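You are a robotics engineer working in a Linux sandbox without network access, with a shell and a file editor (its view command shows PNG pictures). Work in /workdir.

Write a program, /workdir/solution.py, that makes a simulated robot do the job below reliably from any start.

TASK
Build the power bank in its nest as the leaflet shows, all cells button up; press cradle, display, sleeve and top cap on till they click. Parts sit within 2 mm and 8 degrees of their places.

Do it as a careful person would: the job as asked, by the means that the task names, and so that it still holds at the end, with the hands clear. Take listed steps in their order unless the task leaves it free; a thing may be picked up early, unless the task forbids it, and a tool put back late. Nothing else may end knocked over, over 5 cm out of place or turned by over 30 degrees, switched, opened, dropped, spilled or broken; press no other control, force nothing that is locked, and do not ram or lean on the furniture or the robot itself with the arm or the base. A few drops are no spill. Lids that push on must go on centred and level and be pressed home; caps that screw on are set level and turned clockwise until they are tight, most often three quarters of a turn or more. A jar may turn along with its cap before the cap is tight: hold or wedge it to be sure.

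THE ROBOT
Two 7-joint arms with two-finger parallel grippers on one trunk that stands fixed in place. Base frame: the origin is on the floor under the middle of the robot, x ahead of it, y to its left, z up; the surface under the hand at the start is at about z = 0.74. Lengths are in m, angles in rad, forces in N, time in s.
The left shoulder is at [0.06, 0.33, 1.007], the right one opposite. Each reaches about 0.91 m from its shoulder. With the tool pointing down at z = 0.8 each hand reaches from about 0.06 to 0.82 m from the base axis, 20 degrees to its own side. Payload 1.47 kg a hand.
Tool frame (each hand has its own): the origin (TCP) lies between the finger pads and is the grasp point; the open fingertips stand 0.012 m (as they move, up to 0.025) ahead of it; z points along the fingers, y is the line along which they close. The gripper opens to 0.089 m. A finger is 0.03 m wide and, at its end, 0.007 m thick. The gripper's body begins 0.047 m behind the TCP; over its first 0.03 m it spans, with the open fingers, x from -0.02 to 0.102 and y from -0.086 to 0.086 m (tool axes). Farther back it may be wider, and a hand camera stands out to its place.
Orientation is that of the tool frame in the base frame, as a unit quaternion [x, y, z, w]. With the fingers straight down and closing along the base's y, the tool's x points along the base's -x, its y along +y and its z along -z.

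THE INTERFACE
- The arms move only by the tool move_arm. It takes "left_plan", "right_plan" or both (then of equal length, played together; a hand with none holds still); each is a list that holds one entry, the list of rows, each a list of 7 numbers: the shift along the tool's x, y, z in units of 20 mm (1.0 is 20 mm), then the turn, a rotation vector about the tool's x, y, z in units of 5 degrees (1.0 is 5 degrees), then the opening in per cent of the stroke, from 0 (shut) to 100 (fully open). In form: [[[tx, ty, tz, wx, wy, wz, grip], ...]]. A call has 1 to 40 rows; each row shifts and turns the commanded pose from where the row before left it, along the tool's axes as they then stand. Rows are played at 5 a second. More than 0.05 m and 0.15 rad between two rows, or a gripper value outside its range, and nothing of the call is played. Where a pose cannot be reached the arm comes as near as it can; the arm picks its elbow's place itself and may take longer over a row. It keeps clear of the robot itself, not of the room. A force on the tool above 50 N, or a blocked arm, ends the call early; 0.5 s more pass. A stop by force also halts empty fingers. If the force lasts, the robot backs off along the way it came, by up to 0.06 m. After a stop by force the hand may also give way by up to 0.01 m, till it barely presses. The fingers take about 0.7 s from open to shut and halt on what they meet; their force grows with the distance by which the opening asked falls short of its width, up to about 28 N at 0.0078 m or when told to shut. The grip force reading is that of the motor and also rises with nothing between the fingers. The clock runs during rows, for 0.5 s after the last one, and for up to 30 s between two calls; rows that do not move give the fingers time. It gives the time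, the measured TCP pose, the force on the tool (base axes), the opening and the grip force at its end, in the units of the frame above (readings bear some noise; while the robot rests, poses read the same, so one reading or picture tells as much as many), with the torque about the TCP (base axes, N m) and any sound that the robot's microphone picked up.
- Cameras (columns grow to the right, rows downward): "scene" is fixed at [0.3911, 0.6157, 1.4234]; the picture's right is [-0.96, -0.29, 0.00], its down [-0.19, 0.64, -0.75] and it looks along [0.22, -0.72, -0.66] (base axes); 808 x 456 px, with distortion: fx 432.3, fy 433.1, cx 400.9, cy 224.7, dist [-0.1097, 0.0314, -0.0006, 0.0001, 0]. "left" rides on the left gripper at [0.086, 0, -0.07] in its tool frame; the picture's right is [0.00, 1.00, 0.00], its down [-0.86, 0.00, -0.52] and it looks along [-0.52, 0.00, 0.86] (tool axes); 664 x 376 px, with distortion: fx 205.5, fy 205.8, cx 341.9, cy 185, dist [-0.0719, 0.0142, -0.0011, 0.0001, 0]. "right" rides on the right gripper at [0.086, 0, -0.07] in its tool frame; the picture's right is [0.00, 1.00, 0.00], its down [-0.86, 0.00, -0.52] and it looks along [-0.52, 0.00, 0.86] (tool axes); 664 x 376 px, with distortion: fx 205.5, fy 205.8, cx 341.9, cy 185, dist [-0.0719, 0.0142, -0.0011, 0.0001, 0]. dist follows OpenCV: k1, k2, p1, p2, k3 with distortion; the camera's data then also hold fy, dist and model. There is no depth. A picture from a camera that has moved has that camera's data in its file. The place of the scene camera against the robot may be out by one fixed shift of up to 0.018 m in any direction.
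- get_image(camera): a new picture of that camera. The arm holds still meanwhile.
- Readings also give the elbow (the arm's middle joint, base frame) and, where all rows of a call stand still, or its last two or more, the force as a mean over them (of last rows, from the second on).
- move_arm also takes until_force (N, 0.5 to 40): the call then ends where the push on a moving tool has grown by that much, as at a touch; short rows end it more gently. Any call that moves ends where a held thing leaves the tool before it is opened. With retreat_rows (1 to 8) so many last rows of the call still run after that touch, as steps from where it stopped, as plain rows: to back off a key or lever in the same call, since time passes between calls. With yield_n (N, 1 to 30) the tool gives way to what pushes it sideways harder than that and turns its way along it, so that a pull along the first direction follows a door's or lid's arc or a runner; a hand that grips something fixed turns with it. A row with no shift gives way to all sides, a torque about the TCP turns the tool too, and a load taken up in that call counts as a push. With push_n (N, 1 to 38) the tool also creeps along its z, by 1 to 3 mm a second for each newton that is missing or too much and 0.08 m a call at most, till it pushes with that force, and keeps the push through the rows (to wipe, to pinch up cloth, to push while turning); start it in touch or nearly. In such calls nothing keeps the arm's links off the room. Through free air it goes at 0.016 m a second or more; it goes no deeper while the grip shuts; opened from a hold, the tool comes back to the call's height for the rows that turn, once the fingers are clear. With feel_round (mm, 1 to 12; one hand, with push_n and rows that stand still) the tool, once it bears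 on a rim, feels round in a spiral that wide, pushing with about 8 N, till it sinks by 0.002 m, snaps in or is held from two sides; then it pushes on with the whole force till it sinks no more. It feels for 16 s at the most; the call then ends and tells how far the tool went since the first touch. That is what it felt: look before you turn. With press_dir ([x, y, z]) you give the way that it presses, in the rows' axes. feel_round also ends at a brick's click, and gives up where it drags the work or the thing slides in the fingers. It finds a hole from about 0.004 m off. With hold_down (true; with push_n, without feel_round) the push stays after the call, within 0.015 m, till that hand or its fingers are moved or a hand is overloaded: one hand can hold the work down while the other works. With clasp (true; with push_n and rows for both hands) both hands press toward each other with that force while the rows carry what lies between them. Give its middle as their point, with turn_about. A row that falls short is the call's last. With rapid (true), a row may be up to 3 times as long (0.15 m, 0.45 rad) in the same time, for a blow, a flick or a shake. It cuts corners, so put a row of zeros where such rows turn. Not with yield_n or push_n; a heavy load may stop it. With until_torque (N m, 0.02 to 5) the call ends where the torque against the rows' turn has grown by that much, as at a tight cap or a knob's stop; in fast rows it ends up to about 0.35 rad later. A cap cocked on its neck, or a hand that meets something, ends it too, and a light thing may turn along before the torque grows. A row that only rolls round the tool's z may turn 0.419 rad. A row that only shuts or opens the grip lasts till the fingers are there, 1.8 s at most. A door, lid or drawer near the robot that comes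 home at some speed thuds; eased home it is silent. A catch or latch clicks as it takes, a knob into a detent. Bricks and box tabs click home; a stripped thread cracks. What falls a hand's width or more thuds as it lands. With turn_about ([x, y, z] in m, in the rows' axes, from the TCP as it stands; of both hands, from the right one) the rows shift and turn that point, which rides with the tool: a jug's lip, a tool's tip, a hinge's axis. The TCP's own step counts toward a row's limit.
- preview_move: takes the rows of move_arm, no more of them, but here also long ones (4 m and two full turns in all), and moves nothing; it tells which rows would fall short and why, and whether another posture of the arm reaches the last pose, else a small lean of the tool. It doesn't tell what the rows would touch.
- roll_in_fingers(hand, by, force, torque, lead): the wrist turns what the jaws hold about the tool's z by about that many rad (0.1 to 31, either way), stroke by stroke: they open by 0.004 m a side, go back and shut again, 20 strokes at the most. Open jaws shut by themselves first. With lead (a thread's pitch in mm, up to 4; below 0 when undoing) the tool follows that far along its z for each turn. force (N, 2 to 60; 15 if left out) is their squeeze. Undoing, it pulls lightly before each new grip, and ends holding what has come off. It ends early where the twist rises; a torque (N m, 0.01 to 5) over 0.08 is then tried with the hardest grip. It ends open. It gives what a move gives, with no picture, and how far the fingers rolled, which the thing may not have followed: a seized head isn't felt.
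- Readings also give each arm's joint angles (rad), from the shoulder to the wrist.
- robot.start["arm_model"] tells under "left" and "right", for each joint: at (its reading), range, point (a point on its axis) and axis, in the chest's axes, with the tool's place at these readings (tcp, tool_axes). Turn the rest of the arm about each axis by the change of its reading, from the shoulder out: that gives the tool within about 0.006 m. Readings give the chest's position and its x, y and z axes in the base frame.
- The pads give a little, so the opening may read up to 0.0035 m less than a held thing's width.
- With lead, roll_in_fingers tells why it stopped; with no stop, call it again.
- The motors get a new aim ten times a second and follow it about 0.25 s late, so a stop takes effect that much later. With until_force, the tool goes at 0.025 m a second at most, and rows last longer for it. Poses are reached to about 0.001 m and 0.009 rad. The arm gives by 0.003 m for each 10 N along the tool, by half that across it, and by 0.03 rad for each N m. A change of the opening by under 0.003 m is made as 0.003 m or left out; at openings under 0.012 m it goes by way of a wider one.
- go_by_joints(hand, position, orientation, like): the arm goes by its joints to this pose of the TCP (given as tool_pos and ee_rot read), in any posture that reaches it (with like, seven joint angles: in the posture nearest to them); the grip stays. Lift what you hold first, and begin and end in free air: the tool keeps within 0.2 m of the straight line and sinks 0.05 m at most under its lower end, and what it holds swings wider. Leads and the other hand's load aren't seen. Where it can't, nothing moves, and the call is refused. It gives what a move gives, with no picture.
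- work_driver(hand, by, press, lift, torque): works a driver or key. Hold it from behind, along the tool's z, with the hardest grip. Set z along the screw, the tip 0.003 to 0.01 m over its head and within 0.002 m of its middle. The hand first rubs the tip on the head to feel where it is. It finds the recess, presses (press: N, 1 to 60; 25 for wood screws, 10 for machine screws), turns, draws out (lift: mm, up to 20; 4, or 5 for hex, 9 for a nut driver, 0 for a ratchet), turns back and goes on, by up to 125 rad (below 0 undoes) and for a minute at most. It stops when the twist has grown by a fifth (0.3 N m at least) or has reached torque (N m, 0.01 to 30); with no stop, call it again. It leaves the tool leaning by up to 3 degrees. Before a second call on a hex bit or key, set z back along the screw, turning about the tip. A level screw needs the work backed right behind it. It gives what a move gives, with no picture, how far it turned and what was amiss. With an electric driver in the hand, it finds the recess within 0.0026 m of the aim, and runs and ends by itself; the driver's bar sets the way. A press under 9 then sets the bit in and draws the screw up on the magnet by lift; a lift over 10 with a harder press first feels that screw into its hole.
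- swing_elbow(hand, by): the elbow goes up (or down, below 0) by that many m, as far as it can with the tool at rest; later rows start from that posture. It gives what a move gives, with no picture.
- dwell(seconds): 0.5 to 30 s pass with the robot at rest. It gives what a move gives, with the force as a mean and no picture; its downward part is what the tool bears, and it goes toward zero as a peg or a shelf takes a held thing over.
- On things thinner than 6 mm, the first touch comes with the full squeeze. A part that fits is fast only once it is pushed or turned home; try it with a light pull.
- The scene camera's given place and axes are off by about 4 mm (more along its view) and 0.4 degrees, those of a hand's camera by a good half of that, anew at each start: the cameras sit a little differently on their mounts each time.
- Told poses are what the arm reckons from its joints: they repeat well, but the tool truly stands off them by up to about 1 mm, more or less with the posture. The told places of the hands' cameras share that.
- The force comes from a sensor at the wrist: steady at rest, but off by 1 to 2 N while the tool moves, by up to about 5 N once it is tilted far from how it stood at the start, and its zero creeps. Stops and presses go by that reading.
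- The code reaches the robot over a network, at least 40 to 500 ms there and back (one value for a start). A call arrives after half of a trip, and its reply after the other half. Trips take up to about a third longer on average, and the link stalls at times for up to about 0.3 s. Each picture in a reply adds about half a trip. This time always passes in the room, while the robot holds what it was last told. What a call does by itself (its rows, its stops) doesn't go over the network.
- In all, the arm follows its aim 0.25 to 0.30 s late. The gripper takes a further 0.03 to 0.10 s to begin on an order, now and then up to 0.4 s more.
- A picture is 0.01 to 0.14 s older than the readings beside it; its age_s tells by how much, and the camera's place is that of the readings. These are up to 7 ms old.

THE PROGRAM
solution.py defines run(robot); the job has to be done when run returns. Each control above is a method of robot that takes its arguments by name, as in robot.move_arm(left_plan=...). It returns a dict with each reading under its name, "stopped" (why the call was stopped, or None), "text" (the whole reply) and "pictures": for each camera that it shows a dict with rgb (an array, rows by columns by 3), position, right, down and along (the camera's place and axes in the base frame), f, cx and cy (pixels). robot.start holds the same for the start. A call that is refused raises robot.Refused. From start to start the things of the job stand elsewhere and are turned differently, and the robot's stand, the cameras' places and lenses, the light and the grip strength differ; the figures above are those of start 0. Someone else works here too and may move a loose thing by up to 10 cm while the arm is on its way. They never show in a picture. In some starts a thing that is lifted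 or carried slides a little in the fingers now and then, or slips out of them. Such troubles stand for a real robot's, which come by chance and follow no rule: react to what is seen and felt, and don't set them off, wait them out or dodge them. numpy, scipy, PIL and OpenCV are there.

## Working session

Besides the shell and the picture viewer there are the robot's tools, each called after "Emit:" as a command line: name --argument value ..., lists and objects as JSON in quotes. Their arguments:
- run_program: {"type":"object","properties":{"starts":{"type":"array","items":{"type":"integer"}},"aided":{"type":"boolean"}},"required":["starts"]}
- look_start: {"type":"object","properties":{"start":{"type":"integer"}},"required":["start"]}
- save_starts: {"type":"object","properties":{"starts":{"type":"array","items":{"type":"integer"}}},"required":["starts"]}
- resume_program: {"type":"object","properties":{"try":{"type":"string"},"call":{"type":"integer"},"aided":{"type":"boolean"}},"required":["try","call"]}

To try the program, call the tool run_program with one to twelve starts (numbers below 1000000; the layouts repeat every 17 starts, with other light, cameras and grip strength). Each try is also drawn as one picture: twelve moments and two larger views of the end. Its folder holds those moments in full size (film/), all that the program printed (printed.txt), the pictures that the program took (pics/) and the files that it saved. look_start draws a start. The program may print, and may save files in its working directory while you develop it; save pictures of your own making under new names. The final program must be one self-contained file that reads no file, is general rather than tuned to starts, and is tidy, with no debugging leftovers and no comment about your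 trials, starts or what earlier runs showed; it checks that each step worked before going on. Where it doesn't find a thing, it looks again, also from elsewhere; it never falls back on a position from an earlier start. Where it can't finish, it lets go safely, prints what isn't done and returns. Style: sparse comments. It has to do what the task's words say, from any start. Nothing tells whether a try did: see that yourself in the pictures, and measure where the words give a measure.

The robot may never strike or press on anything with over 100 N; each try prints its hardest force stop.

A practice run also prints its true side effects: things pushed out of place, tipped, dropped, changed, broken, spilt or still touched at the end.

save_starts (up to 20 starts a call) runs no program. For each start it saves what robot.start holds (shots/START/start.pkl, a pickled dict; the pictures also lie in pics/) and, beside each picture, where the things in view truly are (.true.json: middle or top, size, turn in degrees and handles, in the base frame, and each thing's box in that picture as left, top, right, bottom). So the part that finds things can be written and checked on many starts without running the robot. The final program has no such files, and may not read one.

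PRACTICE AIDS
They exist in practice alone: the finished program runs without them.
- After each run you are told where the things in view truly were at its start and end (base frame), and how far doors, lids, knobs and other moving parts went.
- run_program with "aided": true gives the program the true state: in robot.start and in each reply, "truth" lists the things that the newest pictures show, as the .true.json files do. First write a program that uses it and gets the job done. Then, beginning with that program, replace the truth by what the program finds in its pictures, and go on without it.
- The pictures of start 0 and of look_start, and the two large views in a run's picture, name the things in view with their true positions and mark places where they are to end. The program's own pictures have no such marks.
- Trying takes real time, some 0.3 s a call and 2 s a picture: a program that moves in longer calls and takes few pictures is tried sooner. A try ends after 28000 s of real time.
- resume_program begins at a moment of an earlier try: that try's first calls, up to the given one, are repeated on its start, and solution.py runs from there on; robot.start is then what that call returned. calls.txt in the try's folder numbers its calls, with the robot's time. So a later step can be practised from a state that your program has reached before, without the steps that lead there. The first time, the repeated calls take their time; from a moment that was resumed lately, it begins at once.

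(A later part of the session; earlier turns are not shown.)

```bash
cd /workdir && cat src/h_build.py
```

```text
# ---------------------------------------------------------------- the job

# In mm: the place in the frame of the support, the heights above it at which the part meets a rim, the height under
# which it is surely in, and the height from which it may be let slide home.
Step = collections.namedtuple('Step', 'kind support place rims seated drop')
STEPS = [Step(PLATE, BASE, (0, 0, 9.8), (3.5,), 3.05, 2.8),
         Step(CRADLE, BASE, (0, 0, 9.8), (4,), 2.4, 0),
         *[Step(CELL, CRADLE, (x, y, 2.8), (65, 25), 19, 15) for x, y in SITES],
         Step(SPACER, CRADLE, (0, 0, 59), (9,), 2, 0),
         *[Step(BAR, SPACER, (0, y, 8.8), (11, 2), 1, 0) for y in (PITCH / 2, -PITCH / 2)],
         Step(BOARD, SPACER, (0, 0, 16.7), (3,), 1.4, 0),
         Step(DISPLAY, BOARD, (6, 0, 1.7), (2.5,), 2.2, 0),
         Step(BUTTON, BOARD, (28.9, 0, 1.7), (2.5,), 1.1, 0),
         Step(SLEEVE, SPACER, (0, 0, -59), (79, 28), 4, 0),
         Step(CAP, SPACER, (0, 0, 19), (4,), 3, 0)]
CLICKING = (CRADLE, DISPLAY, SLEEVE, CAP)
# Places (x, y to the hand's own side) and pitches from which each hand looks over the table, in two rounds.
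OUTLOOKS = (((0.42, 0.3, -10), (0.66, 0.3, -15), (0.66, 0.1, -15), (0.42, 0.1, -10)),
            ((0.34, 0.22, 0), (0.52, 0.38, -10), (0.68, 0.2, -25), (0.54, 0.18, -10), (0.54, 0.02, -10)))


class Builder:
    def __init__(self, robot):
        self.arms = [Arm(robot, 'left'), Arm(robot, 'right')]
        self.bench, self.nest, self.stack, self.parked = None, None, [], set()

    @property
    def clicked(self):
        return any(arm.clicks for arm in self.arms)

    def loose(self, kind):
        return [thing for thing in self.bench.all(kind) if thing not in self.stack]

    def seat(self, step):
        support, = (thing for thing in self.stack if thing.kind is step.support)
        return support.T @ pose(np.multiply(step.place, MM))

    # ---- moving about

    def clear_of_all(self, arm, tool):
        points = gripper_corners(tool, 0.0)
        if arm.load:
            points = np.r_[points, apply(tool @ arm.held, arm.load.kind.shape.corners)]
        ceiling = self.bench.ceiling(arm.load) if self.stack else 0.83
        return raised(tool, max(0, ceiling - points[:, 2].min()))

    def travel(self, arm, tool, jaws=None):
        """Goes over everything to this pose, or to as far above it as is safe."""
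        self.park(self.arms[arm is self.arms[0]])
        self.parked.discard(arm)
        self.fly(arm, tool, jaws)

    def park(self, arm):
        if arm not in self.parked:
            self.fly(arm, downward((0.33, 0.33 * arm.side, 1.0), 100 * arm.side), None)
            self.parked.add(arm)

    def fly(self, arm, tool, jaws):
        start, end = self.clear_of_all(arm, arm.aim), self.clear_of_all(arm, tool)
        if norm(rotvec(inv(start) @ end)) < 0.3 and norm(end[:3, 3] - start[:3, 3]) < 0.12 and abs(arm.joints[2]) < 0.15:
            return arm.go(start, start, end, jaws=jaws)
        joints, first, sag = arm.chain.solve(end, 0.015), arm.chain.solve(start, 0.015), 0
        if joints is None:
            raise Trouble('a pose is out of reach')
        if first is not None:
            way = [arm.chain.forward(first + share * (joints - first))[0] for share in np.linspace(0, 1, 9)]
            sag = max(0, max(self.clear_of_all(arm, T)[2, 3] - T[2, 3] for T in way) - 0.005)
        if start[2, 3] + sag > arm.aim[2, 3] + 0.003:
            arm.go(raised(start, sag))
        arm.by_joints(raised(end, sag), joints)
        arm.go(end, jaws=jaws)

    def hover(self, arm, tool, point, distance, jaws=None):
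        """Goes to a pose turned like the tool from which the camera looks steeply down on the point."""
        for slant, height in ((0.35, 1), (0.7, 1), (1.0, 1), (1.0, 0.8), (0.0, 1), (0.0, 0.8)):
            ray = unit(slant * (tool @ CAMERA)[:3, 2] + (1 - slant) * tool[:3, 2])
            view = pose(point - height * distance * ray - (tool @ CAMERA)[:3, 3]) @ tool
            view[:3, 3] += ray / min(ray[2], -0.6) * (self.clear_of_all(arm, view)[2, 3] - view[2, 3])
            view = self.clear_of_all(arm, view)
            leaflet = apply(self.bench.leaflet.T, dots(LEAFLET))
            if arm.chain.solve(view) is not None and clearance(view, STROKE, leaflet) > 0.015 and self.bench.has_room_for(view):
                return self.travel(arm, view, jaws)
        self.travel(arm, tool, jaws)

    # ---- looking

    def survey(self, outlooks):
        pictures = {}
        for arm in sorted(self.arms, key=lambda arm: arm in self.parked):
            for x, y, pitch in outlooks:
                self.travel(arm, downward((x, y * arm.side, 0.92), 180, pitch), None if arm.jaws == STROKE else STROKE)
                pictures[arm.look()] = arm
        return pictures

    def calibrate(self, arm, pictures, nest_views=()):
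        """Finds how the camera sits on its mount, from the open fingers and from opposite views of the nest."""
        fingers = []
        for picture in pictures:
            whole, picture.hand = picture.hand, apply(picture.tool, Shape(linkage_faces(picture.opening)).quads)
            match = fit(Shape(finger_faces(picture.opening)), picture.tool, [picture], (4, 4, 4, 0.3, 0.3, 0.3))
            fingers.append(offsets(CAMERA @ inv(picture.frame) @ match.T))
            picture.hand = whole
        fingers = twist(np.median(fingers, 0) * UNITS)
        seen = [CAMERA @ inv(picture.frame) @ self.observe(self.nest, [picture], (3, 3, 3, 1, 1, 1)).T
                for picture in nest_views]

        def misfit(x):
            error = twist(x * UNITS)
            nests = [picture.tool @ error @ T for picture, T in zip(nest_views, seen)]
            return np.concatenate([x / (3, 3, 3, 0.2, 0.2, 0.2),
                                   offsets(error @ fingers) / (0.12, 0.04, 0.15, 0.12, 0.3, 0.1),
                                   *(offsets(inv(a) @ b) / (0.15, 0.15, 1, 0.4, 0.4, 1)
                                     for a, b in zip(nests, nests[1:]))])

        arm.mount = twist(least_squares(misfit, np.zeros(6)).x * UNITS) @ CAMERA
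        log('calibrate', arm.hand, offsets(arm.mount @ inv(CAMERA)), quiet=True)
        for picture in (*pictures, *nest_views):
            picture.frame = picture.tool @ arm.mount

    def get_ready(self):
        """Calibrates the cameras and finds the nest and all the parts."""
        pictures = self.survey(OUTLOOKS[0])
        own = {arm: [picture for picture in pictures if pictures[picture] is arm] for arm in self.arms}
        for arm in self.arms:
            self.calibrate(arm, own[arm])
        pictures = list(pictures)
        self.bench = Bench(pictures)
        self.find_all(pictures)
        if NEST in self.bench.missing():
            raise Trouble('the nest is not to be seen')
        self.nest, = self.bench.all(NEST)
        self.nest.T = self.nest.T @ spin('z', 180 * (self.nest.T[1, 0] > 0))
        for i, arm in enumerate(sorted(self.arms, key=lambda arm: arm in self.parked)):
            views = []
            for yaw in (90, 270):
                self.travel(arm, arm.chain.within_reach(downward(self.nest.T[:3, 3] + 0.11 * UP, yaw) @ shift(-0.05)))
                views.append(arm.look())
            self.calibrate(arm, own[arm], views)
            seen = levelled(self.observe(self.nest, views, (3, 3, 3, 0, 0, 1)).T)
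            log('nest', arm.hand, seen[:3, 3] / MM, round(yaw_of(seen), 2))
            self.nest.T = self.nest.T if i else seen
            arm.rebase(self.nest.T[:3, 3] - seen[:3, 3])
        self.bench.table = self.nest.T[2, 3] - MAT
        for thing in self.bench.things:
            thing.T = self.bench.settled(thing.kind, thing.T)
        self.bench.stands = [Thing(STANDS[kind], thing.T) for kind in STANDS for thing in self.bench.all(kind)]
        self.stack = [Thing(BASE, self.nest.T)]
        self.bench.things += self.stack

    def find_all(self, pictures, hunches=()):
        self.bench.search_all(pictures, hunches)
        if self.bench.missing():
            log('missing', [kind.name for kind in self.bench.missing()])
            self.bench.search_all([*pictures, *self.survey(OUTLOOKS[1])], hunches)

    def review(self, step):
        """Empties the hands and finds the loose things anew."""
        self.put_aside()
        pictures = list(self.survey(OUTLOOKS[0]))
        hunches = [thing for thing in self.bench.things if thing not in (self.nest, *self.stack)]
        if any(thing.lost and norm((thing.middle - self.nest.middle)[:2]) < 0.06 for thing in hunches):
            hunches += [Thing(step.kind, raised(self.seat(step), rim * MM)) for rim in (0, step.rims[-1])]
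        sleeves, self.bench.things = self.loose(SLEEVE), [self.nest, *self.stack]
        self.find_all(pictures, hunches)
        for before, sleeve in zip(sleeves, self.loose(SLEEVE)):
            sleeve.T = SLEEVE.turned(sleeve.T, spin('y', 180 * (sleeve.T[:3, 2] @ before.T[:3, 2] < 0)))

    def observe(self, thing, pictures, leeway, starts=(), pivot=None):
        near = [other for other in self.bench.things if other is not thing and norm(other.middle - thing.middle) < 0.16]
        starts = starts or [thing.T]
        matches = [fit(thing.kind.shape, T, pictures, leeway, cover=quads_of(near), pivot=pivot) for T in starts]
        for match, T in zip(matches, starts):
            match.T = match.T @ spin('z', 0 if thing.kind.period else -yaw_of(inv(T) @ match.T))
            match.score -= 0.02 * (T is not starts[0])
        return best_of(matches)

    def sight(self, thing, grasp):
        """Looks closely at a loose thing; gives the pictures if it lies as the grasp was planned for."""
        arm, kind, before = grasp.arm, thing.kind, thing.T
        self.hover(arm, thing.T @ grasp.hold, thing.top, 0.12, grasp.opening)
        pictures, flat = [arm.look()], self.bench.lies_flat(kind, thing.T)
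        if not flat or tilt_of(arm.aim) < 150:
            self.travel(arm, thing.T @ grasp.hold)
            pictures.append(arm.look())
        starts = [thing.T] + [kind.turned(thing.T, turn) for turn in LOOK_ALIKES.get(kind, ())]
        match = self.observe(thing, pictures, (4, 4, 0.2, 0, 0, 5) if flat else (4, 4, 2, 6, 6, 6), starts)
        if match.score < 0.8 * kind.good:
            starts = [shift(x, y) @ T for x, y in circle(0, 0, 0.007, 5) for T in starts]
            match = best_of([match, self.observe(thing, pictures, (4, 4, 1, 4, 4, 10), starts)])
        log('sight', kind.name, round(float(match.score), 2), offsets(inv(before) @ match.T), apply(match.T, kind.shape.middle) / MM, tilt_of(match.T).round(1), len(pictures))
        doubted = sum(norm(decoy.middle - thing.middle) < 0.008 for decoy in self.bench.decoys)
        if match.score < (0.7 - 0.15 * doubted) * kind.good:
            self.bench.decoys.append(thing)
            raise Trouble(f'the {kind.name} is not where it was seen')
        thing.T, thing.score = self.bench.settled(kind, match.T) if flat else levelled(match.T), match.score
        change = offsets(inv(before @ grasp.hold) @ thing.T @ grasp.hold)
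        return pictures if norm(change[:3]) < 6 and norm(change[3:]) < 10 else None

    def check_load(self, arm, picture):
        """Corrects the pose of what the hand holds, which may have slid down or swung in the fingers."""
        thing, tool = arm.load, picture.tool
        plumb = spin('y', np.degrees(np.arctan2(-tool[2, 0], -tool[2, 2])))
        thing.T, pads = tool @ arm.held, tool @ shift(z=tip_ahead(arm.opening) - 4 * MM) @ plumb
        matches = []
        for sink, swing in itertools.product((0.15, 5), (0.6, 8)):
            match = self.observe(thing, [picture], (0.5, 0.25, sink, 1, swing, 0.3), pivot=pads)
            risen = (inv(pads) @ match.T @ inv(tool @ arm.taken) @ pads)[2, 3] < -0.5 * MM
            match.score -= 0.025 * (swing > 1) + (1 if risen else 0.025) * (sink > 1)
            matches.append(match)
        log('in hand', thing.kind.name, np.array([m.score for m in matches]), ['', 'SWUNG', 'SLID', 'SLIDSWUNG'][matches.index(best_of(matches))], offsets(inv(pads) @ best_of(matches).T @ inv(thing.T) @ pads))
        thing.T = best_of(matches).T
        arm.held = inv(tool) @ thing.T

    def track(self, step, pictures):
        """Corrects where the step's support stands, with all that is on it."""
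        upper = self.stack[[thing.kind for thing in self.stack].index(step.support):]
        T = upper[0].T
        whole = Shape([(corners, thing.kind.name + shade) for thing in upper for corners, (_, shade)
                       in zip(apply(inv(T) @ thing.T, thing.kind.shape.quads) / MM, thing.kind.shape.faces)])
        others = [thing for thing in self.bench.things if thing not in upper and norm(thing.middle - T[:3, 3]) < 0.25]
        match = fit(whole, T, pictures, (2, 2, 0.2, 0, 0, 1), cover=quads_of(others), rounds=6)
        log('track', step.support.name, round(float(match.score), 2), offsets(inv(T) @ match.T)[[0, 1, 2, 5]], offsets(inv(self.nest.T) @ match.T)[[0, 1, 5]])
        if match.score < 0.15 or norm((match.T - self.nest.T)[:2, 3]) > 4 * MM:
            raise Trouble(f'the {step.support.name} is not to be seen in the nest')
        correction = shift(*match.T[:2, 3], T[2, 3]) @ spin('z', yaw_of(match.T)) @ inv(T)
        for thing in upper:
            thing.T = correction @ thing.T

    def inspect(self, arm, step, thing):
        """Looks at a part that was let go, if need be from above too; tells whether it is in its place."""
        pictures, top = [], shift(z=thing.kind.size[2])
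        for heights in ((0,), (0, 4, 10, 16, 22)):
            thing.T = self.seat(step)
            if pictures:
                self.hover(arm, arm.aim, thing.top, 0.13)
            pictures.append(arm.look())
            self.track(step, pictures)
            seat = self.seat(step)
            match = self.observe(thing, pictures, (1, 1, 1.5, 3, 3, 3), [raised(seat, h * MM) for h in heights])
            thing.T, error = match.T, offsets(inv(seat @ top) @ match.T @ top)
            log('inspect', thing.kind.name, round(float(match.score), 2), error)
            near = max(norm(error[:2]), abs(error[2]), norm(error[3:]) / 3) < 1.8 and error[2] < step.seated
            if near and match.score > 0.5 * thing.kind.good:
                return True
        return False

    # ---- handling

    def pick(self, thing, grasp, pictures):
        """Takes hold of a thing and lifts it a little; tells whether it came free."""
        arm, kind = grasp.arm, thing.kind
        away = backed_off(thing.T @ grasp.hold, grasp.opening, kind, thing.T)
        above = self.clear_of_all(arm, away)
        arm.go(above, above, away)
        last = arm.look()
        match = self.observe(thing, [last], (2, 2, 0.2, 0.5, 0.5, 3))
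        log('last look', round(float(match.score), 2), offsets(inv(thing.T) @ match.T))
        if norm(apply(match.T, kind.shape.middle) - thing.middle) > 1.2 * MM:
            both = self.observe(thing, [*pictures, last], (2, 2, 2, 3, 3, 3))
            log('BOTH', round(float(both.score), 2), offsets(inv(thing.T) @ both.T))
            if both.score > 0.4 * (thing.score + max(match.score, 0.7 * thing.score)):
                thing.T, match = both.T, both
                arm.go(away := backed_off(thing.T @ grasp.hold, grasp.opening, kind, thing.T))
        if match.score < 0.45 * thing.score or norm(apply(match.T, kind.shape.middle) - thing.middle) > 3 * MM:
            raise Trouble(f'the {kind.name} has moved')
        tool = thing.T @ grasp.hold
        if arm.move(tool, stride=0.004, until_force=5):
            arm.trim(tool[2, 3])
        reached = norm(offsets(inv(tool) @ arm.T)[[0, 2]]) < 2
        if reached:
            arm.move(jaws=grasp.width - 0.009)
        log('gripped', round(arm.opening / MM, 1), offsets(inv(tool) @ arm.T)[:3], arm.force)
        if not reached or abs(arm.opening - grasp.width) > 1.3 * MM + 0.01 * grasp.width:
            arm.go(away, jaws=grasp.opening)
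            raise Trouble(f'the {kind.name} was missed')
        miss = offsets(inv(tool) @ arm.T) * (1, 0, 1, 0, 1, 0)
        arm.take(thing, inv(grasp.hold @ twist(miss * UNITS)))
        if arm.force[2] > 2.5 or arm.move(raised(arm.aim, 0.008), stride=0.004, until_force=5 + 2 * thing.stuck):
            return True
        log('STUCK', arm.force)
        thing.stuck += 1
        arm.move(tool)
        self.release(arm, grasp.opening - grasp.width)
        return False

    def release(self, arm, gap):
        thing, arm.load = arm.load, None
        thing.T = arm.T @ arm.held
        away = backed_off(arm.aim, arm.opening + gap, thing.kind, thing.T)
        arm.go(away, self.clear_of_all(arm, away), jaws=arm.opening + gap, stride=0.02)

    def set_down(self, arm, goal):
        thing = arm.load
        self.travel(arm, goal @ inv(arm.held))
        self.check_load(arm, arm.look())
        tool = goal @ inv(arm.held)
        arm.go(self.clear_of_all(arm, tool), raised(tool, 0.015))
        arm.move(raised(tool, -0.004), stride=1.2 * MM, until_force=2)
        log('set down', offsets(inv(tool) @ arm.T)[:3], arm.force)
        self.release(arm, 0.011)
        thing.T = goal

    def put_aside(self):
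        for arm in [arm for arm in self.arms if arm.load]:
            planner, hold = Planner(self.bench, [arm], arm.load, arm.T @ arm.held), inv(arm.held)
            places = planner.free_stands() + planner.free_places(levelled(pose(R=planner.T[:3, :3]), 60))
            costs = [min(planner.strain(arm, T, hold), 100) + 20 * (i >= len(planner.free_stands()))
                     + min(planner.crowding(raised(T, 4 * MM), hold, arm.width + 0.006, MM), 50)
                     for i, T in enumerate(places)]
            self.set_down(arm, places[np.argmin(costs)])

    def lower(self, arm, step, home):
        """Lowers the part to its place, feeling for the way at a rim; tells how many mm it stayed above it."""
        def height(T):
            return (T[2, 3] - home[2, 3]) / MM

        points, end = Planner(self.bench, self.arms, arm.load).points, -4
        if step.kind is CELL:
            end = next((h for h in range(2, step.drop)
                        if clearance(raised(home, h * MM), arm.opening + 0.004, points) > 1.5 * MM), step.drop)
        for _ in step.rims:
            heights = [height(arm.aim)]
            while heights[-1] > end:
                near = any(-4 < heights[-1] - rim < 5 for rim in (*step.rims, 0))
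                heights.append(max(end, heights[-1] - (1.3 if near else 4.5)))
            arm.move(*(raised(home, h * MM) for h in heights), until_force=3)
            log('lower', (arm.T[:3, 3] - home[:3, 3]) / MM, arm.force)
            before = height(arm.T)
            if before < step.seated or self.clicked and step.kind in CLICKING:
                break
            arm.feel()
            log('FEEL', (arm.T[:3, 3] - home[:3, 3]) / MM, arm.force, arm.stopped[28:70])
            if height(arm.T) < step.seated + 0.3 or height(arm.T) > before - 1.5:
                break
            home = raised(arm.aim, -height(arm.aim) * MM)
        return height(arm.T)

    def insert(self, arm, step, turn):
        """Brings the held part into its place, or so near to it that it can be pressed in."""
        def home():
            return self.seat(step) @ turn @ inv(arm.held)

        kind, start = step.kind, (step.rims[0] + 4) * MM
        for tries, (x, y) in enumerate([(0, 0)] + circle(0, 0, 0.8 * MM, 3)):
            top = np.r_[self.seat(step)[:2, 3], max(thing.top[2] for thing in self.stack)]
            self.hover(arm, home(), top, 0.14)
            picture = arm.look()
            self.check_load(arm, picture)
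            self.track(step, [picture])
            above = self.clear_of_all(arm, raised(home(), start))
            arm.go(above, above, raised(home(), start))
            self.check_load(arm, arm.look())
            aim = shift(x, y) @ home()
            height = self.lower(arm, step, aim)
            astray = norm((arm.T - aim)[:2, 3]) > 3 * MM and kind not in (CELL, BAR, SLEEVE)
            if height < (4 if kind is BAR else step.seated + (2 if tries == 3 else 0.3)) and not astray:
                if kind in CLICKING and height < step.seated + 0.3 and not self.clicked:
                    arm.push(19 if kind is SLEEVE else 36, aim[2, 3] - 3 * MM)
                return
            arm.go(raised(arm.aim, 3 * MM), raised(aim, (height + 3) * MM), raised(aim, start), stride=0.004)
        raise Trouble(f'the {kind.name} does not go in')

    def across(self, arm, point):
        """The pose at this point that has the fingers down and closing across the power bank."""
        return downward(point, yaw_of(self.stack[-1].T) + 90 + 90 * arm.side)

    def press(self, arm, step, thing):
        """Presses a part home with the fingertips, rubbing it in if it lies on a rim; tells whether it got there."""
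        kind = step.kind
        height = {PLATE: 0.0031, SPACER: 0.0104}.get(kind, kind.size[2])
        tool = self.across(arm, np.r_[thing.top[:2], self.seat(step)[2, 3] + height + tip_ahead(0)])
        self.travel(arm, tool, 0.0)
        arm.move(raised(tool, -0.004), stride=2 * MM, until_force=3)
        log('TOUCH', (arm.T[:3, 3] - tool[:3, 3]) / MM, arm.force)

        def gap():
            return (arm.T[2, 3] - tool[2, 3]) / MM

        if (step.seated + 0.3 if kind in CLICKING else 1.3) < gap() < step.rims[-1] + 2:
            arm.feel()
            log('RUB', (arm.T[:3, 3] - tool[:3, 3]) / MM, arm.force, arm.stopped[28:70])
        if kind in CLICKING:
            if -1.5 < gap() < step.seated + 1 and not self.clicked:
                arm.push(38, tool[2, 3] - 3 * MM)
            return self.clicked
        if kind in (CELL, SPACER) and 1.3 < gap() < step.seated + 3:
            arm.push(20, tool[2, 3])
        return abs(gap()) < 1.3

    def press_sleeve(self, arm, step, sleeve):
        """Presses with the roots of the fingers. The sleeve latches only one way up and looks the same both ways,
        so without a click it is taken off and set aside as a thing that stands on its head."""
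        sleeve.T = self.seat(step)
        tool = self.across(arm, sleeve.top - 0.038 * UP)
        self.travel(arm, tool, 0.058)
        arm.go(tool, stride=0.005, until_force=5)
        arm.move(jaws=0.038)
        arm.push(38, tool[2, 3] - 6 * MM)
        arm.go(tool, jaws=0.054)
        if not self.clicked:
            arm.move(jaws=0.038)
            log('DEEP', round(arm.opening / MM, 1), arm.force)
            arm.take(sleeve, inv(arm.T) @ SLEEVE.turned(sleeve.T, spin('y', 180)))
        arm.go(raised(tool, 0.085), stride=0.004 if arm.load else 0.02)
        self.put_aside()
        return self.clicked

    # ---- the steps

    def plan(self, step):
        """A part for this step and a grasp that brings it to its place or, failing that, to a better place."""
        def awkward(thing):
            distance = norm((thing.middle - self.nest.middle)[:2])
            return thing.stuck, distance < 0.04 and tilt_of(thing.T) < 5, tilt_of(thing.T) > 20 and distance > 0.07, distance

        goals = [self.seat(step) @ spin('z', yaw) for yaw in range(0, 360, step.kind.period or 45)]
        for thing in sorted(self.loose(step.kind), key=awkward):
            planner = Planner(self.bench, self.arms, thing)
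            grasp = planner.best(goals, step.drop * MM) if tilt_of(thing.T) < 50 else None
            if not grasp or grasp.cost > 10:
                detour = planner.stand_up()
                then = detour and Planner(self.bench, self.arms, thing, detour.goal).best(goals, step.drop * MM)
                if then and (not grasp or then.cost < grasp.cost - 6):
                    return thing, detour, False
            if grasp:
                return thing, grasp, True
            if detour := planner.lay_down():
                return thing, detour, False
        raise Trouble(f'the {step.kind.name} ' + ('cannot be taken hold of' if self.loose(step.kind) else 'is not to be seen'))

    def finish(self, arm, step, thing):
        """Checks a part that was let go at its place and presses it if need be; tells whether it is home."""
        kind = step.kind
        done = self.clicked if kind in CLICKING else self.inspect(arm, step, thing)
        seat = self.seat(step)
        error = offsets(inv(seat) @ thing.T) * (1, 1, 0, 0, 0, 1) * (done and kind in (PLATE, SPACER, BAR, BOARD))
        if not done and kind not in (BOARD, BUTTON) and norm(thing.middle[:2] - seat[:2, 3]) < 3.5 * MM:
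            done = (self.press_sleeve if kind is SLEEVE else self.press)(arm, step, thing)
        if done:
            thing.T = seat @ twist(error * UNITS)
            self.stack.append(thing)
        return done

    def advance(self, step):
        """One go at a step; tells whether the part is in its place by now."""
        for thing in self.loose(step.kind):
            error = inv(self.seat(step)) @ thing.T
            askew = max(tilt_of(error), abs(wrap(yaw_of(error), step.kind.period or 1)))
            if norm(error[:2, 3]) < 3.5 * MM and askew < 6 and error[2, 3] < (step.seated + 2) * MM:
                arm = min(self.arms, key=lambda arm: arm in self.parked)
                self.hover(arm, self.across(arm, thing.top), thing.top, 0.13)
                if self.finish(arm, step, thing):
                    return True
        thing, grasp, direct = self.plan(step)
        arm, turn = grasp.arm, inv(self.seat(step)) @ grasp.goal
        log('grasp', arm.hand, 'direct' if direct else 'STAGE', round(grasp.cost, 1), grasp.hold[:3, 3] / MM, round(180 - tilt_of(thing.T @ grasp.hold)), round(grasp.width / MM))
        pictures = self.sight(thing, grasp)
        if not pictures or not self.pick(thing, grasp, pictures):
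            return False
        if not direct:
            self.set_down(arm, grasp.goal)
            return False
        self.insert(arm, step, turn)
        self.release(arm, 0.004)
        done = self.finish(arm, step, thing)
        if not done and step.kind is not SLEEVE:
            raise Trouble(f'the {step.kind.name} is not home')
        return done

    def build(self):
        """Works through the steps, looking over the table again after each mishap."""
        mishaps, goes, in_doubt = 0, 0, False
        while len(self.stack) <= len(STEPS) and mishaps < 8 and goes < 24:
            goes += 1
            try:
                if not self.stack:
                    self.get_ready()
                step = STEPS[len(self.stack) - 1]
                if in_doubt:
                    self.review(step)
                in_doubt = False
                log.save(self)
                if self.advance(step):
                    mishaps = goes = self.arms[0].clicks = self.arms[1].clicks = 0
            except Trouble as trouble:
                print(f'{trouble}; looking again')
                log('TROUBLE', trouble)
                mishaps, in_doubt = mishaps + 1, True


def run(robot):
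    builder = Builder(robot)
    for action in (builder.build, builder.put_aside, *(functools.partial(builder.park, arm) for arm in builder.arms)):
        try:
            action()
        except Exception as error:
            log.trace()
            print(f'stopped: {error!r}')
    left = [step.kind.name for step in STEPS[max(len(builder.stack) - 1, 0):]]
    print('not done: ' + ', '.join(left) if left else 'the power bank is built')
```

```bash
cd /workdir && cat src/a_core.py src/b_mesh.py src/c_parts.py
```

```text
"""Builds the power bank in its nest: plate, cradle, cells, spacer, bars, board, display, button, sleeve, cap."""
import collections
import functools
import itertools
import re

import cv2
import numpy as np
from numpy.linalg import inv
from scipy import fft
from scipy.optimize import least_squares
from scipy.spatial import cKDTree
from scipy.spatial.transform import Rotation

MM = 1e-3
UP = np.array([0.0, 0.0, 1.0])
UNITS = np.repeat([MM, np.pi / 180], 3)
STROKE = 0.0888
MAT, STAND = 0.006, 0.008


class Trouble(Exception):
    """A step did not work out."""


# ---------------------------------------------------------------- geometry

def unit(v):
    return np.asarray(v, float) / np.linalg.norm(v)


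def norm(v):
    return float(np.linalg.norm(v))


def pose(p=(0, 0, 0), R=None):
    T = np.eye(4)
    T[:3, 3] = p
    if R is not None:
        T[:3, :3] = R
    return T


def shift(x=0.0, y=0.0, z=0.0):
    return pose((x, y, z))


def raised(T, height):
    return shift(z=height) @ T


def spin(axis, degrees):
    return pose(R=Rotation.from_euler(axis, degrees, degrees=True).as_matrix())


def twist(v):
    return pose(v[:3], Rotation.from_rotvec(v[3:]).as_matrix())


def apply(T, points):
    return np.asarray(points, float) @ T[:3, :3].T + T[:3, 3]


def rotvec(T):
    return Rotation.from_matrix(T[:3, :3]).as_rotvec()


def offsets(T):
    """A small displacement in mm and degrees."""
    return np.r_[T[:3, 3], rotvec(T)] / UNITS


def yaw_of(T):
    return np.degrees(np.arctan2(T[1, 0], T[0, 0]))


def tilt_of(T):
    return np.degrees(np.arccos(np.clip(T[2, 2], -1, 1)))


def wrap(degrees, period=360.0):
    return (degrees + period / 2) % period - period / 2


def levelled(T, limit=2.5):
    """T with the axis that is within `limit` degrees of the vertical made vertical."""
    axis = T[:3, np.abs(T[2, :3]).argmax()]
    turn = np.cross(axis * np.sign(axis[2]), UP)
    turn = turn * np.arcsin(norm(turn)) / (norm(turn) + 1e-12)
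    return pose(T[:3, 3], Rotation.from_rotvec(turn).as_matrix() @ T[:3, :3]) if norm(turn) < np.radians(limit) else T


def downward(p, yaw=0.0, pitch=0.0):
    """Tool pose with the fingers down; pitch swings them away from the camera's side."""
    return pose(p) @ spin('z', yaw) @ spin('y', 180 - pitch)


def tip_ahead(opening):
    """How far the fingertips stand ahead of the TCP."""
    return np.sqrt(0.055 ** 2 - (0.0355 - (STROKE - opening) / 2) ** 2) - 0.030


# ---------------------------------------------------------------- shapes
# A face is (four corners in mm, anticlockwise from outside, name of its shade).

def flat(x0, x1, y0, y1, z, shade):
    (x0, x1), (y0, y1) = sorted((x0, x1)), sorted((y0, y1))
    return [([(x0, y0, z), (x1, y0, z), (x1, y1, z), (x0, y1, z)], shade)]


def walls(outline, z0, z1, shade, facets=4):
    faces = []
    for a, b in zip(outline, outline[1:] + outline[:1]):
        facing = int(np.round(np.arctan2(b[1] - a[1], b[0] - a[0]) / (2 * np.pi) * facets + 1e-3)) % facets
        faces.append(([(*a, z0), (*b, z0), (*b, z1), (*a, z1)], f'{shade}:{facing}'))
    return faces


def lid(outline, z, shade):
    n = len(outline)
    return [([(*outline[k], z) for k in (i, i + 1, n - 2 - i, n - 1 - i)], shade) for i in range(n // 2 - 1)]


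def band(outer, z0, inner, z1, shade):
    return [([(*outer[i - 1], z0), (*outer[i], z0), (*inner[i], z1), (*inner[i - 1], z1)], shade)
            for i in range(len(outer))]


def oblong(x, y, half_x, half_y):
    return [(x - half_x, y - half_y), (x + half_x, y - half_y), (x + half_x, y + half_y), (x - half_x, y + half_y)]


def bevelled(x0, x1, half, cut):
    near = [(x0, cut - half), (x0 + cut, -half), (x1 - cut, -half), (x1, cut - half)]
    return near + [(x, -y) for x, y in near[::-1]]


def circle(x, y, radius, n=16):
    radius = radius * (1 + (np.pi / n) ** 2 / 3)
    return [(x + radius * np.cos(a), y + radius * np.sin(a)) for a in np.arange(n) * 2 * np.pi / n]


def prism(outline, z0, z1, shade, side=None, facets=4):
    return (lid(outline, z1, shade) + walls(outline, z0, z1, side or shade, facets)
            + lid(outline[::-1], z0, (side or shade) + ':under'))


def block(x0, x1, y0, y1, z0, z1, shade, side=None):
    return prism(oblong((x0 + x1) / 2, (y0 + y1) / 2, abs(x1 - x0) / 2, abs(y1 - y0) / 2), z0, z1, shade, side)


def pierced(half_x, half_y, holes, z, shade):
    """A level face with oblong holes (x, y, half_x, half_y)."""
    cuts = sorted({-half_x, half_x, *(round(h[0] + s * h[2], 3) for h in holes for s in (-1, 1))})
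    faces = []
    for x0, x1 in zip(cuts, cuts[1:]):
        ends = sorted([-half_y, half_y] + [h[1] + s * h[3] for h in holes for s in (-1, 1)
                                           if abs((x0 + x1) / 2 - h[0]) < h[2]])
        for y0, y1 in zip(ends[::2], ends[1::2]):
            faces += flat(x0, x1, y0, y1, z, shade)
    return faces


def grille(half_x, half_y, holes, z0, z1, shade, inner, side=None, x=0.0):
    faces = pierced(half_x, half_y, holes, z1, shade)
    faces += [(corners[::-1], name) for corners, name in pierced(half_x, half_y, holes, z0, shade + ':under')]
    faces += walls(oblong(0, 0, half_x, half_y), z0, z1, side or shade)
    for hole in holes:
        faces += walls(oblong(*hole)[::-1], z0, z1, inner)
    return moved(faces, x=x)


def moved(faces, x=0.0, y=0.0, z=0.0):
    return [(np.add(corners, (x, y, z)), shade) for corners, shade in faces]


class Shape:
    def __init__(self, faces):
        self.faces = faces
        self.shades = sorted({shade for _, shade in faces})
        self.quads = np.array([corners for corners, _ in faces], float) * MM
        self.group = np.array([self.shades.index(shade) for _, shade in faces])
        self.low, self.high = self.quads.min((0, 1)), self.quads.max((0, 1))
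        self.middle = (self.low + self.high) / 2
        self.corners = np.array(list(itertools.product(*zip(self.low, self.high))))


# ---------------------------------------------------------------- the parts, in mm

PITCH = 20.4
SITES = [((i - 1.5) * PITCH, (j - 0.5) * PITCH) for i in range(4) for j in range(2)]
CORNERS = list(itertools.product((-1, 1), repeat=2))


def base_faces():
    faces = prism(oblong(0, 0, 43.8, 23.5), 3.5, 9.8, 'base')
    for x in (-PITCH, PITCH):
        faces += prism(circle(x, 0, 1.5, 8), 9.8, 12.5, 'pin', facets=1)
    return faces


def nest_faces():
    faces = prism(oblong(0, 0, 61.6, 41.7), 0, 3.5, 'nest') + base_faces()
    for i, j in CORNERS:
        faces += block(i * 44.2, i * 49.9, j * 9.8, j * 29.6, 3.5, 8.3, 'stop')
        faces += block(i * 30.3, i * 44.2, j * 23.9, j * 29.6, 3.5, 8.3, 'stop')
    return faces


def rack_faces():
    tube = grille(14.8, 14.8, [(0, 0, 10, 10)], 0, 20.1, 'rack', 'well')
    return [face for i in range(4) for j in range(2) for face in moved(tube, (i - 1.5) * 41.5, (j - 0.5) * 45.5)]


def plate_faces():
    faces = prism(oblong(0, 0, 39.5, 19.2), 0, 1.55, 'plate')
    for x, y in SITES:
        faces += prism(circle(x, y, 4.37), 1.55, 3.5, 'pad', facets=1)
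    for x in (-PITCH, PITCH):
        faces += lid(circle(x, 0, 1.7, 10), 1.57, 'eye')
    return faces


def cradle_faces():
    return grille(41.45, 21.1, [(x, y, 9.56, 9.56) for x, y in SITES], 0, 28, 'cradle', 'pocket')


def cell_faces():
    side, end = circle(0, 0, 9, 20), circle(0, 0, 8.4, 20)
    return (lid(end[::-1], 0, 'foot') + band(end, 0, side, 0.5, 'wrap') + band(side, 0.5, side, 63.7, 'wrap')
            + band(side, 63.7, end, 64.2, 'shoulder') + lid(end, 64.2, 'shoulder')
            + lid(circle(0, 0, 7.1, 20), 64.22, 'ring') + prism(circle(0, 0, 3.6, 12), 64.2, 65.3, 'pole', facets=1))


def spacer_faces():
    faces = grille(41.3, 20.9, [(x, y, 9.7, 9.7) for x, y in SITES], 0, 8, 'rib', 'bay', 'spacer')
    faces += grille(41.3, 20.9, [(0, y, 39.8, 5.7) for y in (-PITCH / 2, PITCH / 2)], 8, 10.4, 'spacer', 'spacer')
    for i, j in CORNERS:
        faces += block(i * 39.3, i * 41.3, j * 12, j * 20.9, 10.4, 19.7, 'spacer')
        faces += block(i * 32.5, i * 39.3, j * 18.75, j * 20.9, 10.4, 19.7, 'spacer')
        faces += block(i * 33.5, i * 39.3, j * 16.1, j * 18.75, 10.4, 16.7, 'ledge')
    return faces


def bar_faces():
    return prism(oblong(0, 0, 39, 4.95), 0, 1.15, 'bar') + prism(oblong(0, 0, 6.9, 1.1), 1.15, 7.6, 'bar')


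def board_faces():
    faces = prism(oblong(0, 0, 38.7, 18.35), 0, 1.6, 'border') + lid(oblong(0, 0, 38.2, 17.85), 1.62, 'board')
    for y in (-8, 8):
        faces += prism(oblong(-26, y, 7.05, 3.35), 1.6, 11.8, 'port') + lid(oblong(-26, y, 6.55, 2.85), 11.82, 'mouth')
    for x, half_x, half_y in ((6, 12.35, 7.3), (28.9, 4.87, 4.87)):
        faces += grille(half_x + 1.15, half_y + 1.15, [(0, 0, half_x, half_y)], 1.6, 4.1, 'socket', 'socket', x=x)
    return faces


def display_faces():
    faces = prism(oblong(0, 0, 12, 6.9), 0, 9.5, 'screen', 'case')
    for i, j in CORNERS:
        faces += band(circle(i * 3.5, j * 2, 2.75, 10), 9.52, circle(i * 3.5, j * 2, 1.4, 10), 9.52, 'digit')
    return faces


def button_faces():
    return prism(circle(0, 0, 4.25), 0, 10.1, 'button', facets=1)


def sleeve_faces():
    return grille(43.65, 23.2, [(0, 0, 42.15, 21.7)], 0, 82, 'rim', 'lining', 'sleeve')


def cap_faces():
    holes = [(-26.2, -7.85, 6.5, 2.8), (-26.2, 7.85, 6.5, 2.8), (6.2, 0, 9.9, 4.75), (29.2, 0, 3.6, 3.6)]
    outline, hole = oblong(0, 0, 43.55, 23.3), circle(29.2, 0, 3.6)
    faces = grille(43.55, 23.3, holes, 11.3, 12.95, 'cap', 'window') + walls(outline, 4, 11.3, 'cap')
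    faces += band(circle(29.2, 0, 5.4), 12.95, hole, 12.95, 'cap') + walls(hole[::-1], 11.3, 12.95, 'window')
    faces += grille(41.95, 21.7, [(0, 0, 40.75, 20.5)], 0, 11.3, 'lip', 'lip')
    faces += band(oblong(0, 0, 41.95, 21.7), 4, outline, 4, 'lip') + lid(oblong(-26.2, 0, 6.5, 2.2), 12.97, 'print')
    for i, hole in enumerate(holes):
        faces += lid(oblong(*hole), 11.3, f'view{i}')
    return faces


def finger_faces(opening):
    tip, y = tip_ahead(opening) / MM - 0.9, opening / 2 / MM
    layers = ((bevelled(tip - 37.7, tip - 0.3, 14.7, 1.7), 0, 1.5), (bevelled(tip - 38, tip, 16.1, 1.7), 1.5, 6.9),
              (bevelled(tip - 48, tip - 7.8, 7.8, 3), 6.9, 14))
    return [(np.roll(corners, -1, 1), shade) for side in (-1, 1) for outline, y0, y1 in layers
            for corners, shade in prism(outline, *sorted((side * (y + y0), side * (y + y1))), 'finger')]


def linkage_faces(opening):
    tip, y = tip_ahead(opening) / MM, opening / 2 / MM
    link = [(y + 4, tip - 38), (y + 1, tip - 46), (13, -76), (50, -76), (y + 42, tip - 64), (y + 17, tip - 38)]
    return block(-22, 22, -48, 48, -90, -47, 'body') + [
        (np.roll(corners, 1, 1), shade) for side in (-1, 1)
        for corners, shade in prism([(side * a, b) for a, b in link[::side]], -15, 15.5, 'link')]


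def leaflet_faces():
    return [(apply(spin('y', 28), corners), shade) for corners, shade in block(0, 2, -225, 225, 0, 300, 'page')]


UPRIGHT, FLIPPED = [np.eye(4)], [spin('x', 180)]
ON_SIDE, ON_END = [spin('x', 90), spin('x', -90)], [spin('y', 90), spin('y', -90)]
TUMBLES = (UPRIGHT, ON_SIDE, FLIPPED, ON_END)


class Kind:
    """A sort of thing. `tone` covers `share` of it from above, its outline is sharpest `level` mm up, `period` is
    the turn that leaves it looking the same, `good` the score that tells it from others and `contrast` the least
    step in colour round its outline."""

    def __init__(self, name, faces, tone='', share=1, level=0, period=180, good=1, contrast=1, rests=(UPRIGHT,), count=1):
        self.name, self.shape, self.tone, self.share, self.level = name, Shape(faces), tone, share, level * MM
        self.period, self.good, self.contrast, self.rests, self.count = period, good, contrast, rests, count
        self.size = self.shape.high - self.shape.low

    def turned(self, T, turn):
        return T @ pose(self.shape.middle) @ turn @ pose(-self.shape.middle)


BASE, LEAFLET = Kind('base', base_faces()), Kind('leaflet', leaflet_faces())
NEST = Kind('nest', nest_faces(), 'grey', 0.9, 3.5, 180, 0.6)
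RACK = Kind('rack', rack_faces(), 'pink', 0.4, 20, 180, 0.6)
PLATE = Kind('contact plate', plate_faces(), 'pale', 0.7, 7, 180, 0.55, 25)
CRADLE = Kind('cradle', cradle_faces(), 'black', 0.75, 28, 180, 0.5, 5, (UPRIGHT, ON_SIDE[:1], ON_END[:1]))
CELL = Kind('cell', cell_faces(), 'teal', 0.9, 9, 0, 0.36, 9, count=8)
SPACER = Kind('spacer', spacer_faces(), 'pale', 0.5, 10, 180, 0.6, 20, TUMBLES)
BAR = Kind('contact bar', bar_faces(), 'warm', 0.8, 7, 180, 0.55, 30, count=2)
BOARD = Kind('charging board', board_faces(), 'blue', 0.7, 7, 360, 0.4, 25)
DISPLAY = Kind('display', display_faces(), 'grey', 0.8, 10, 180, 0.35, 24, TUMBLES)
BUTTON = Kind('button', button_faces(), 'red', 0.6, 8, 0, 0.5, 35, (UPRIGHT, ON_SIDE[:1]))
SLEEVE = Kind('sleeve', sleeve_faces(), 'grey', 0.9, 82, 180, 0.5, 7, (ON_SIDE[:1], UPRIGHT, ON_END[:1]))
CAP = Kind('top cap', cap_faces(), 'dark', 0.8, 13, 360, 0.45, 20, TUMBLES[:3])
STANDS = {kind: Kind('stand', prism(oblong(0, 0, *kind.size[:2] / MM * 0.35), -STAND / MM, 0, 'stand'))
          for kind in (PLATE, BAR, BOARD)}
LOOK_ALIKES = {CELL: FLIPPED, SPACER: FLIPPED, BOARD: [spin('z', 180)], SLEEVE: [spin('y', 90)],
               CAP: [spin(axis, 180) for axis in 'xyz']}
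KINDS = (NEST, RACK, CELL, BOARD, BAR, BUTTON, SPACER, PLATE, CRADLE, SLEEVE, CAP, DISPLAY)
```

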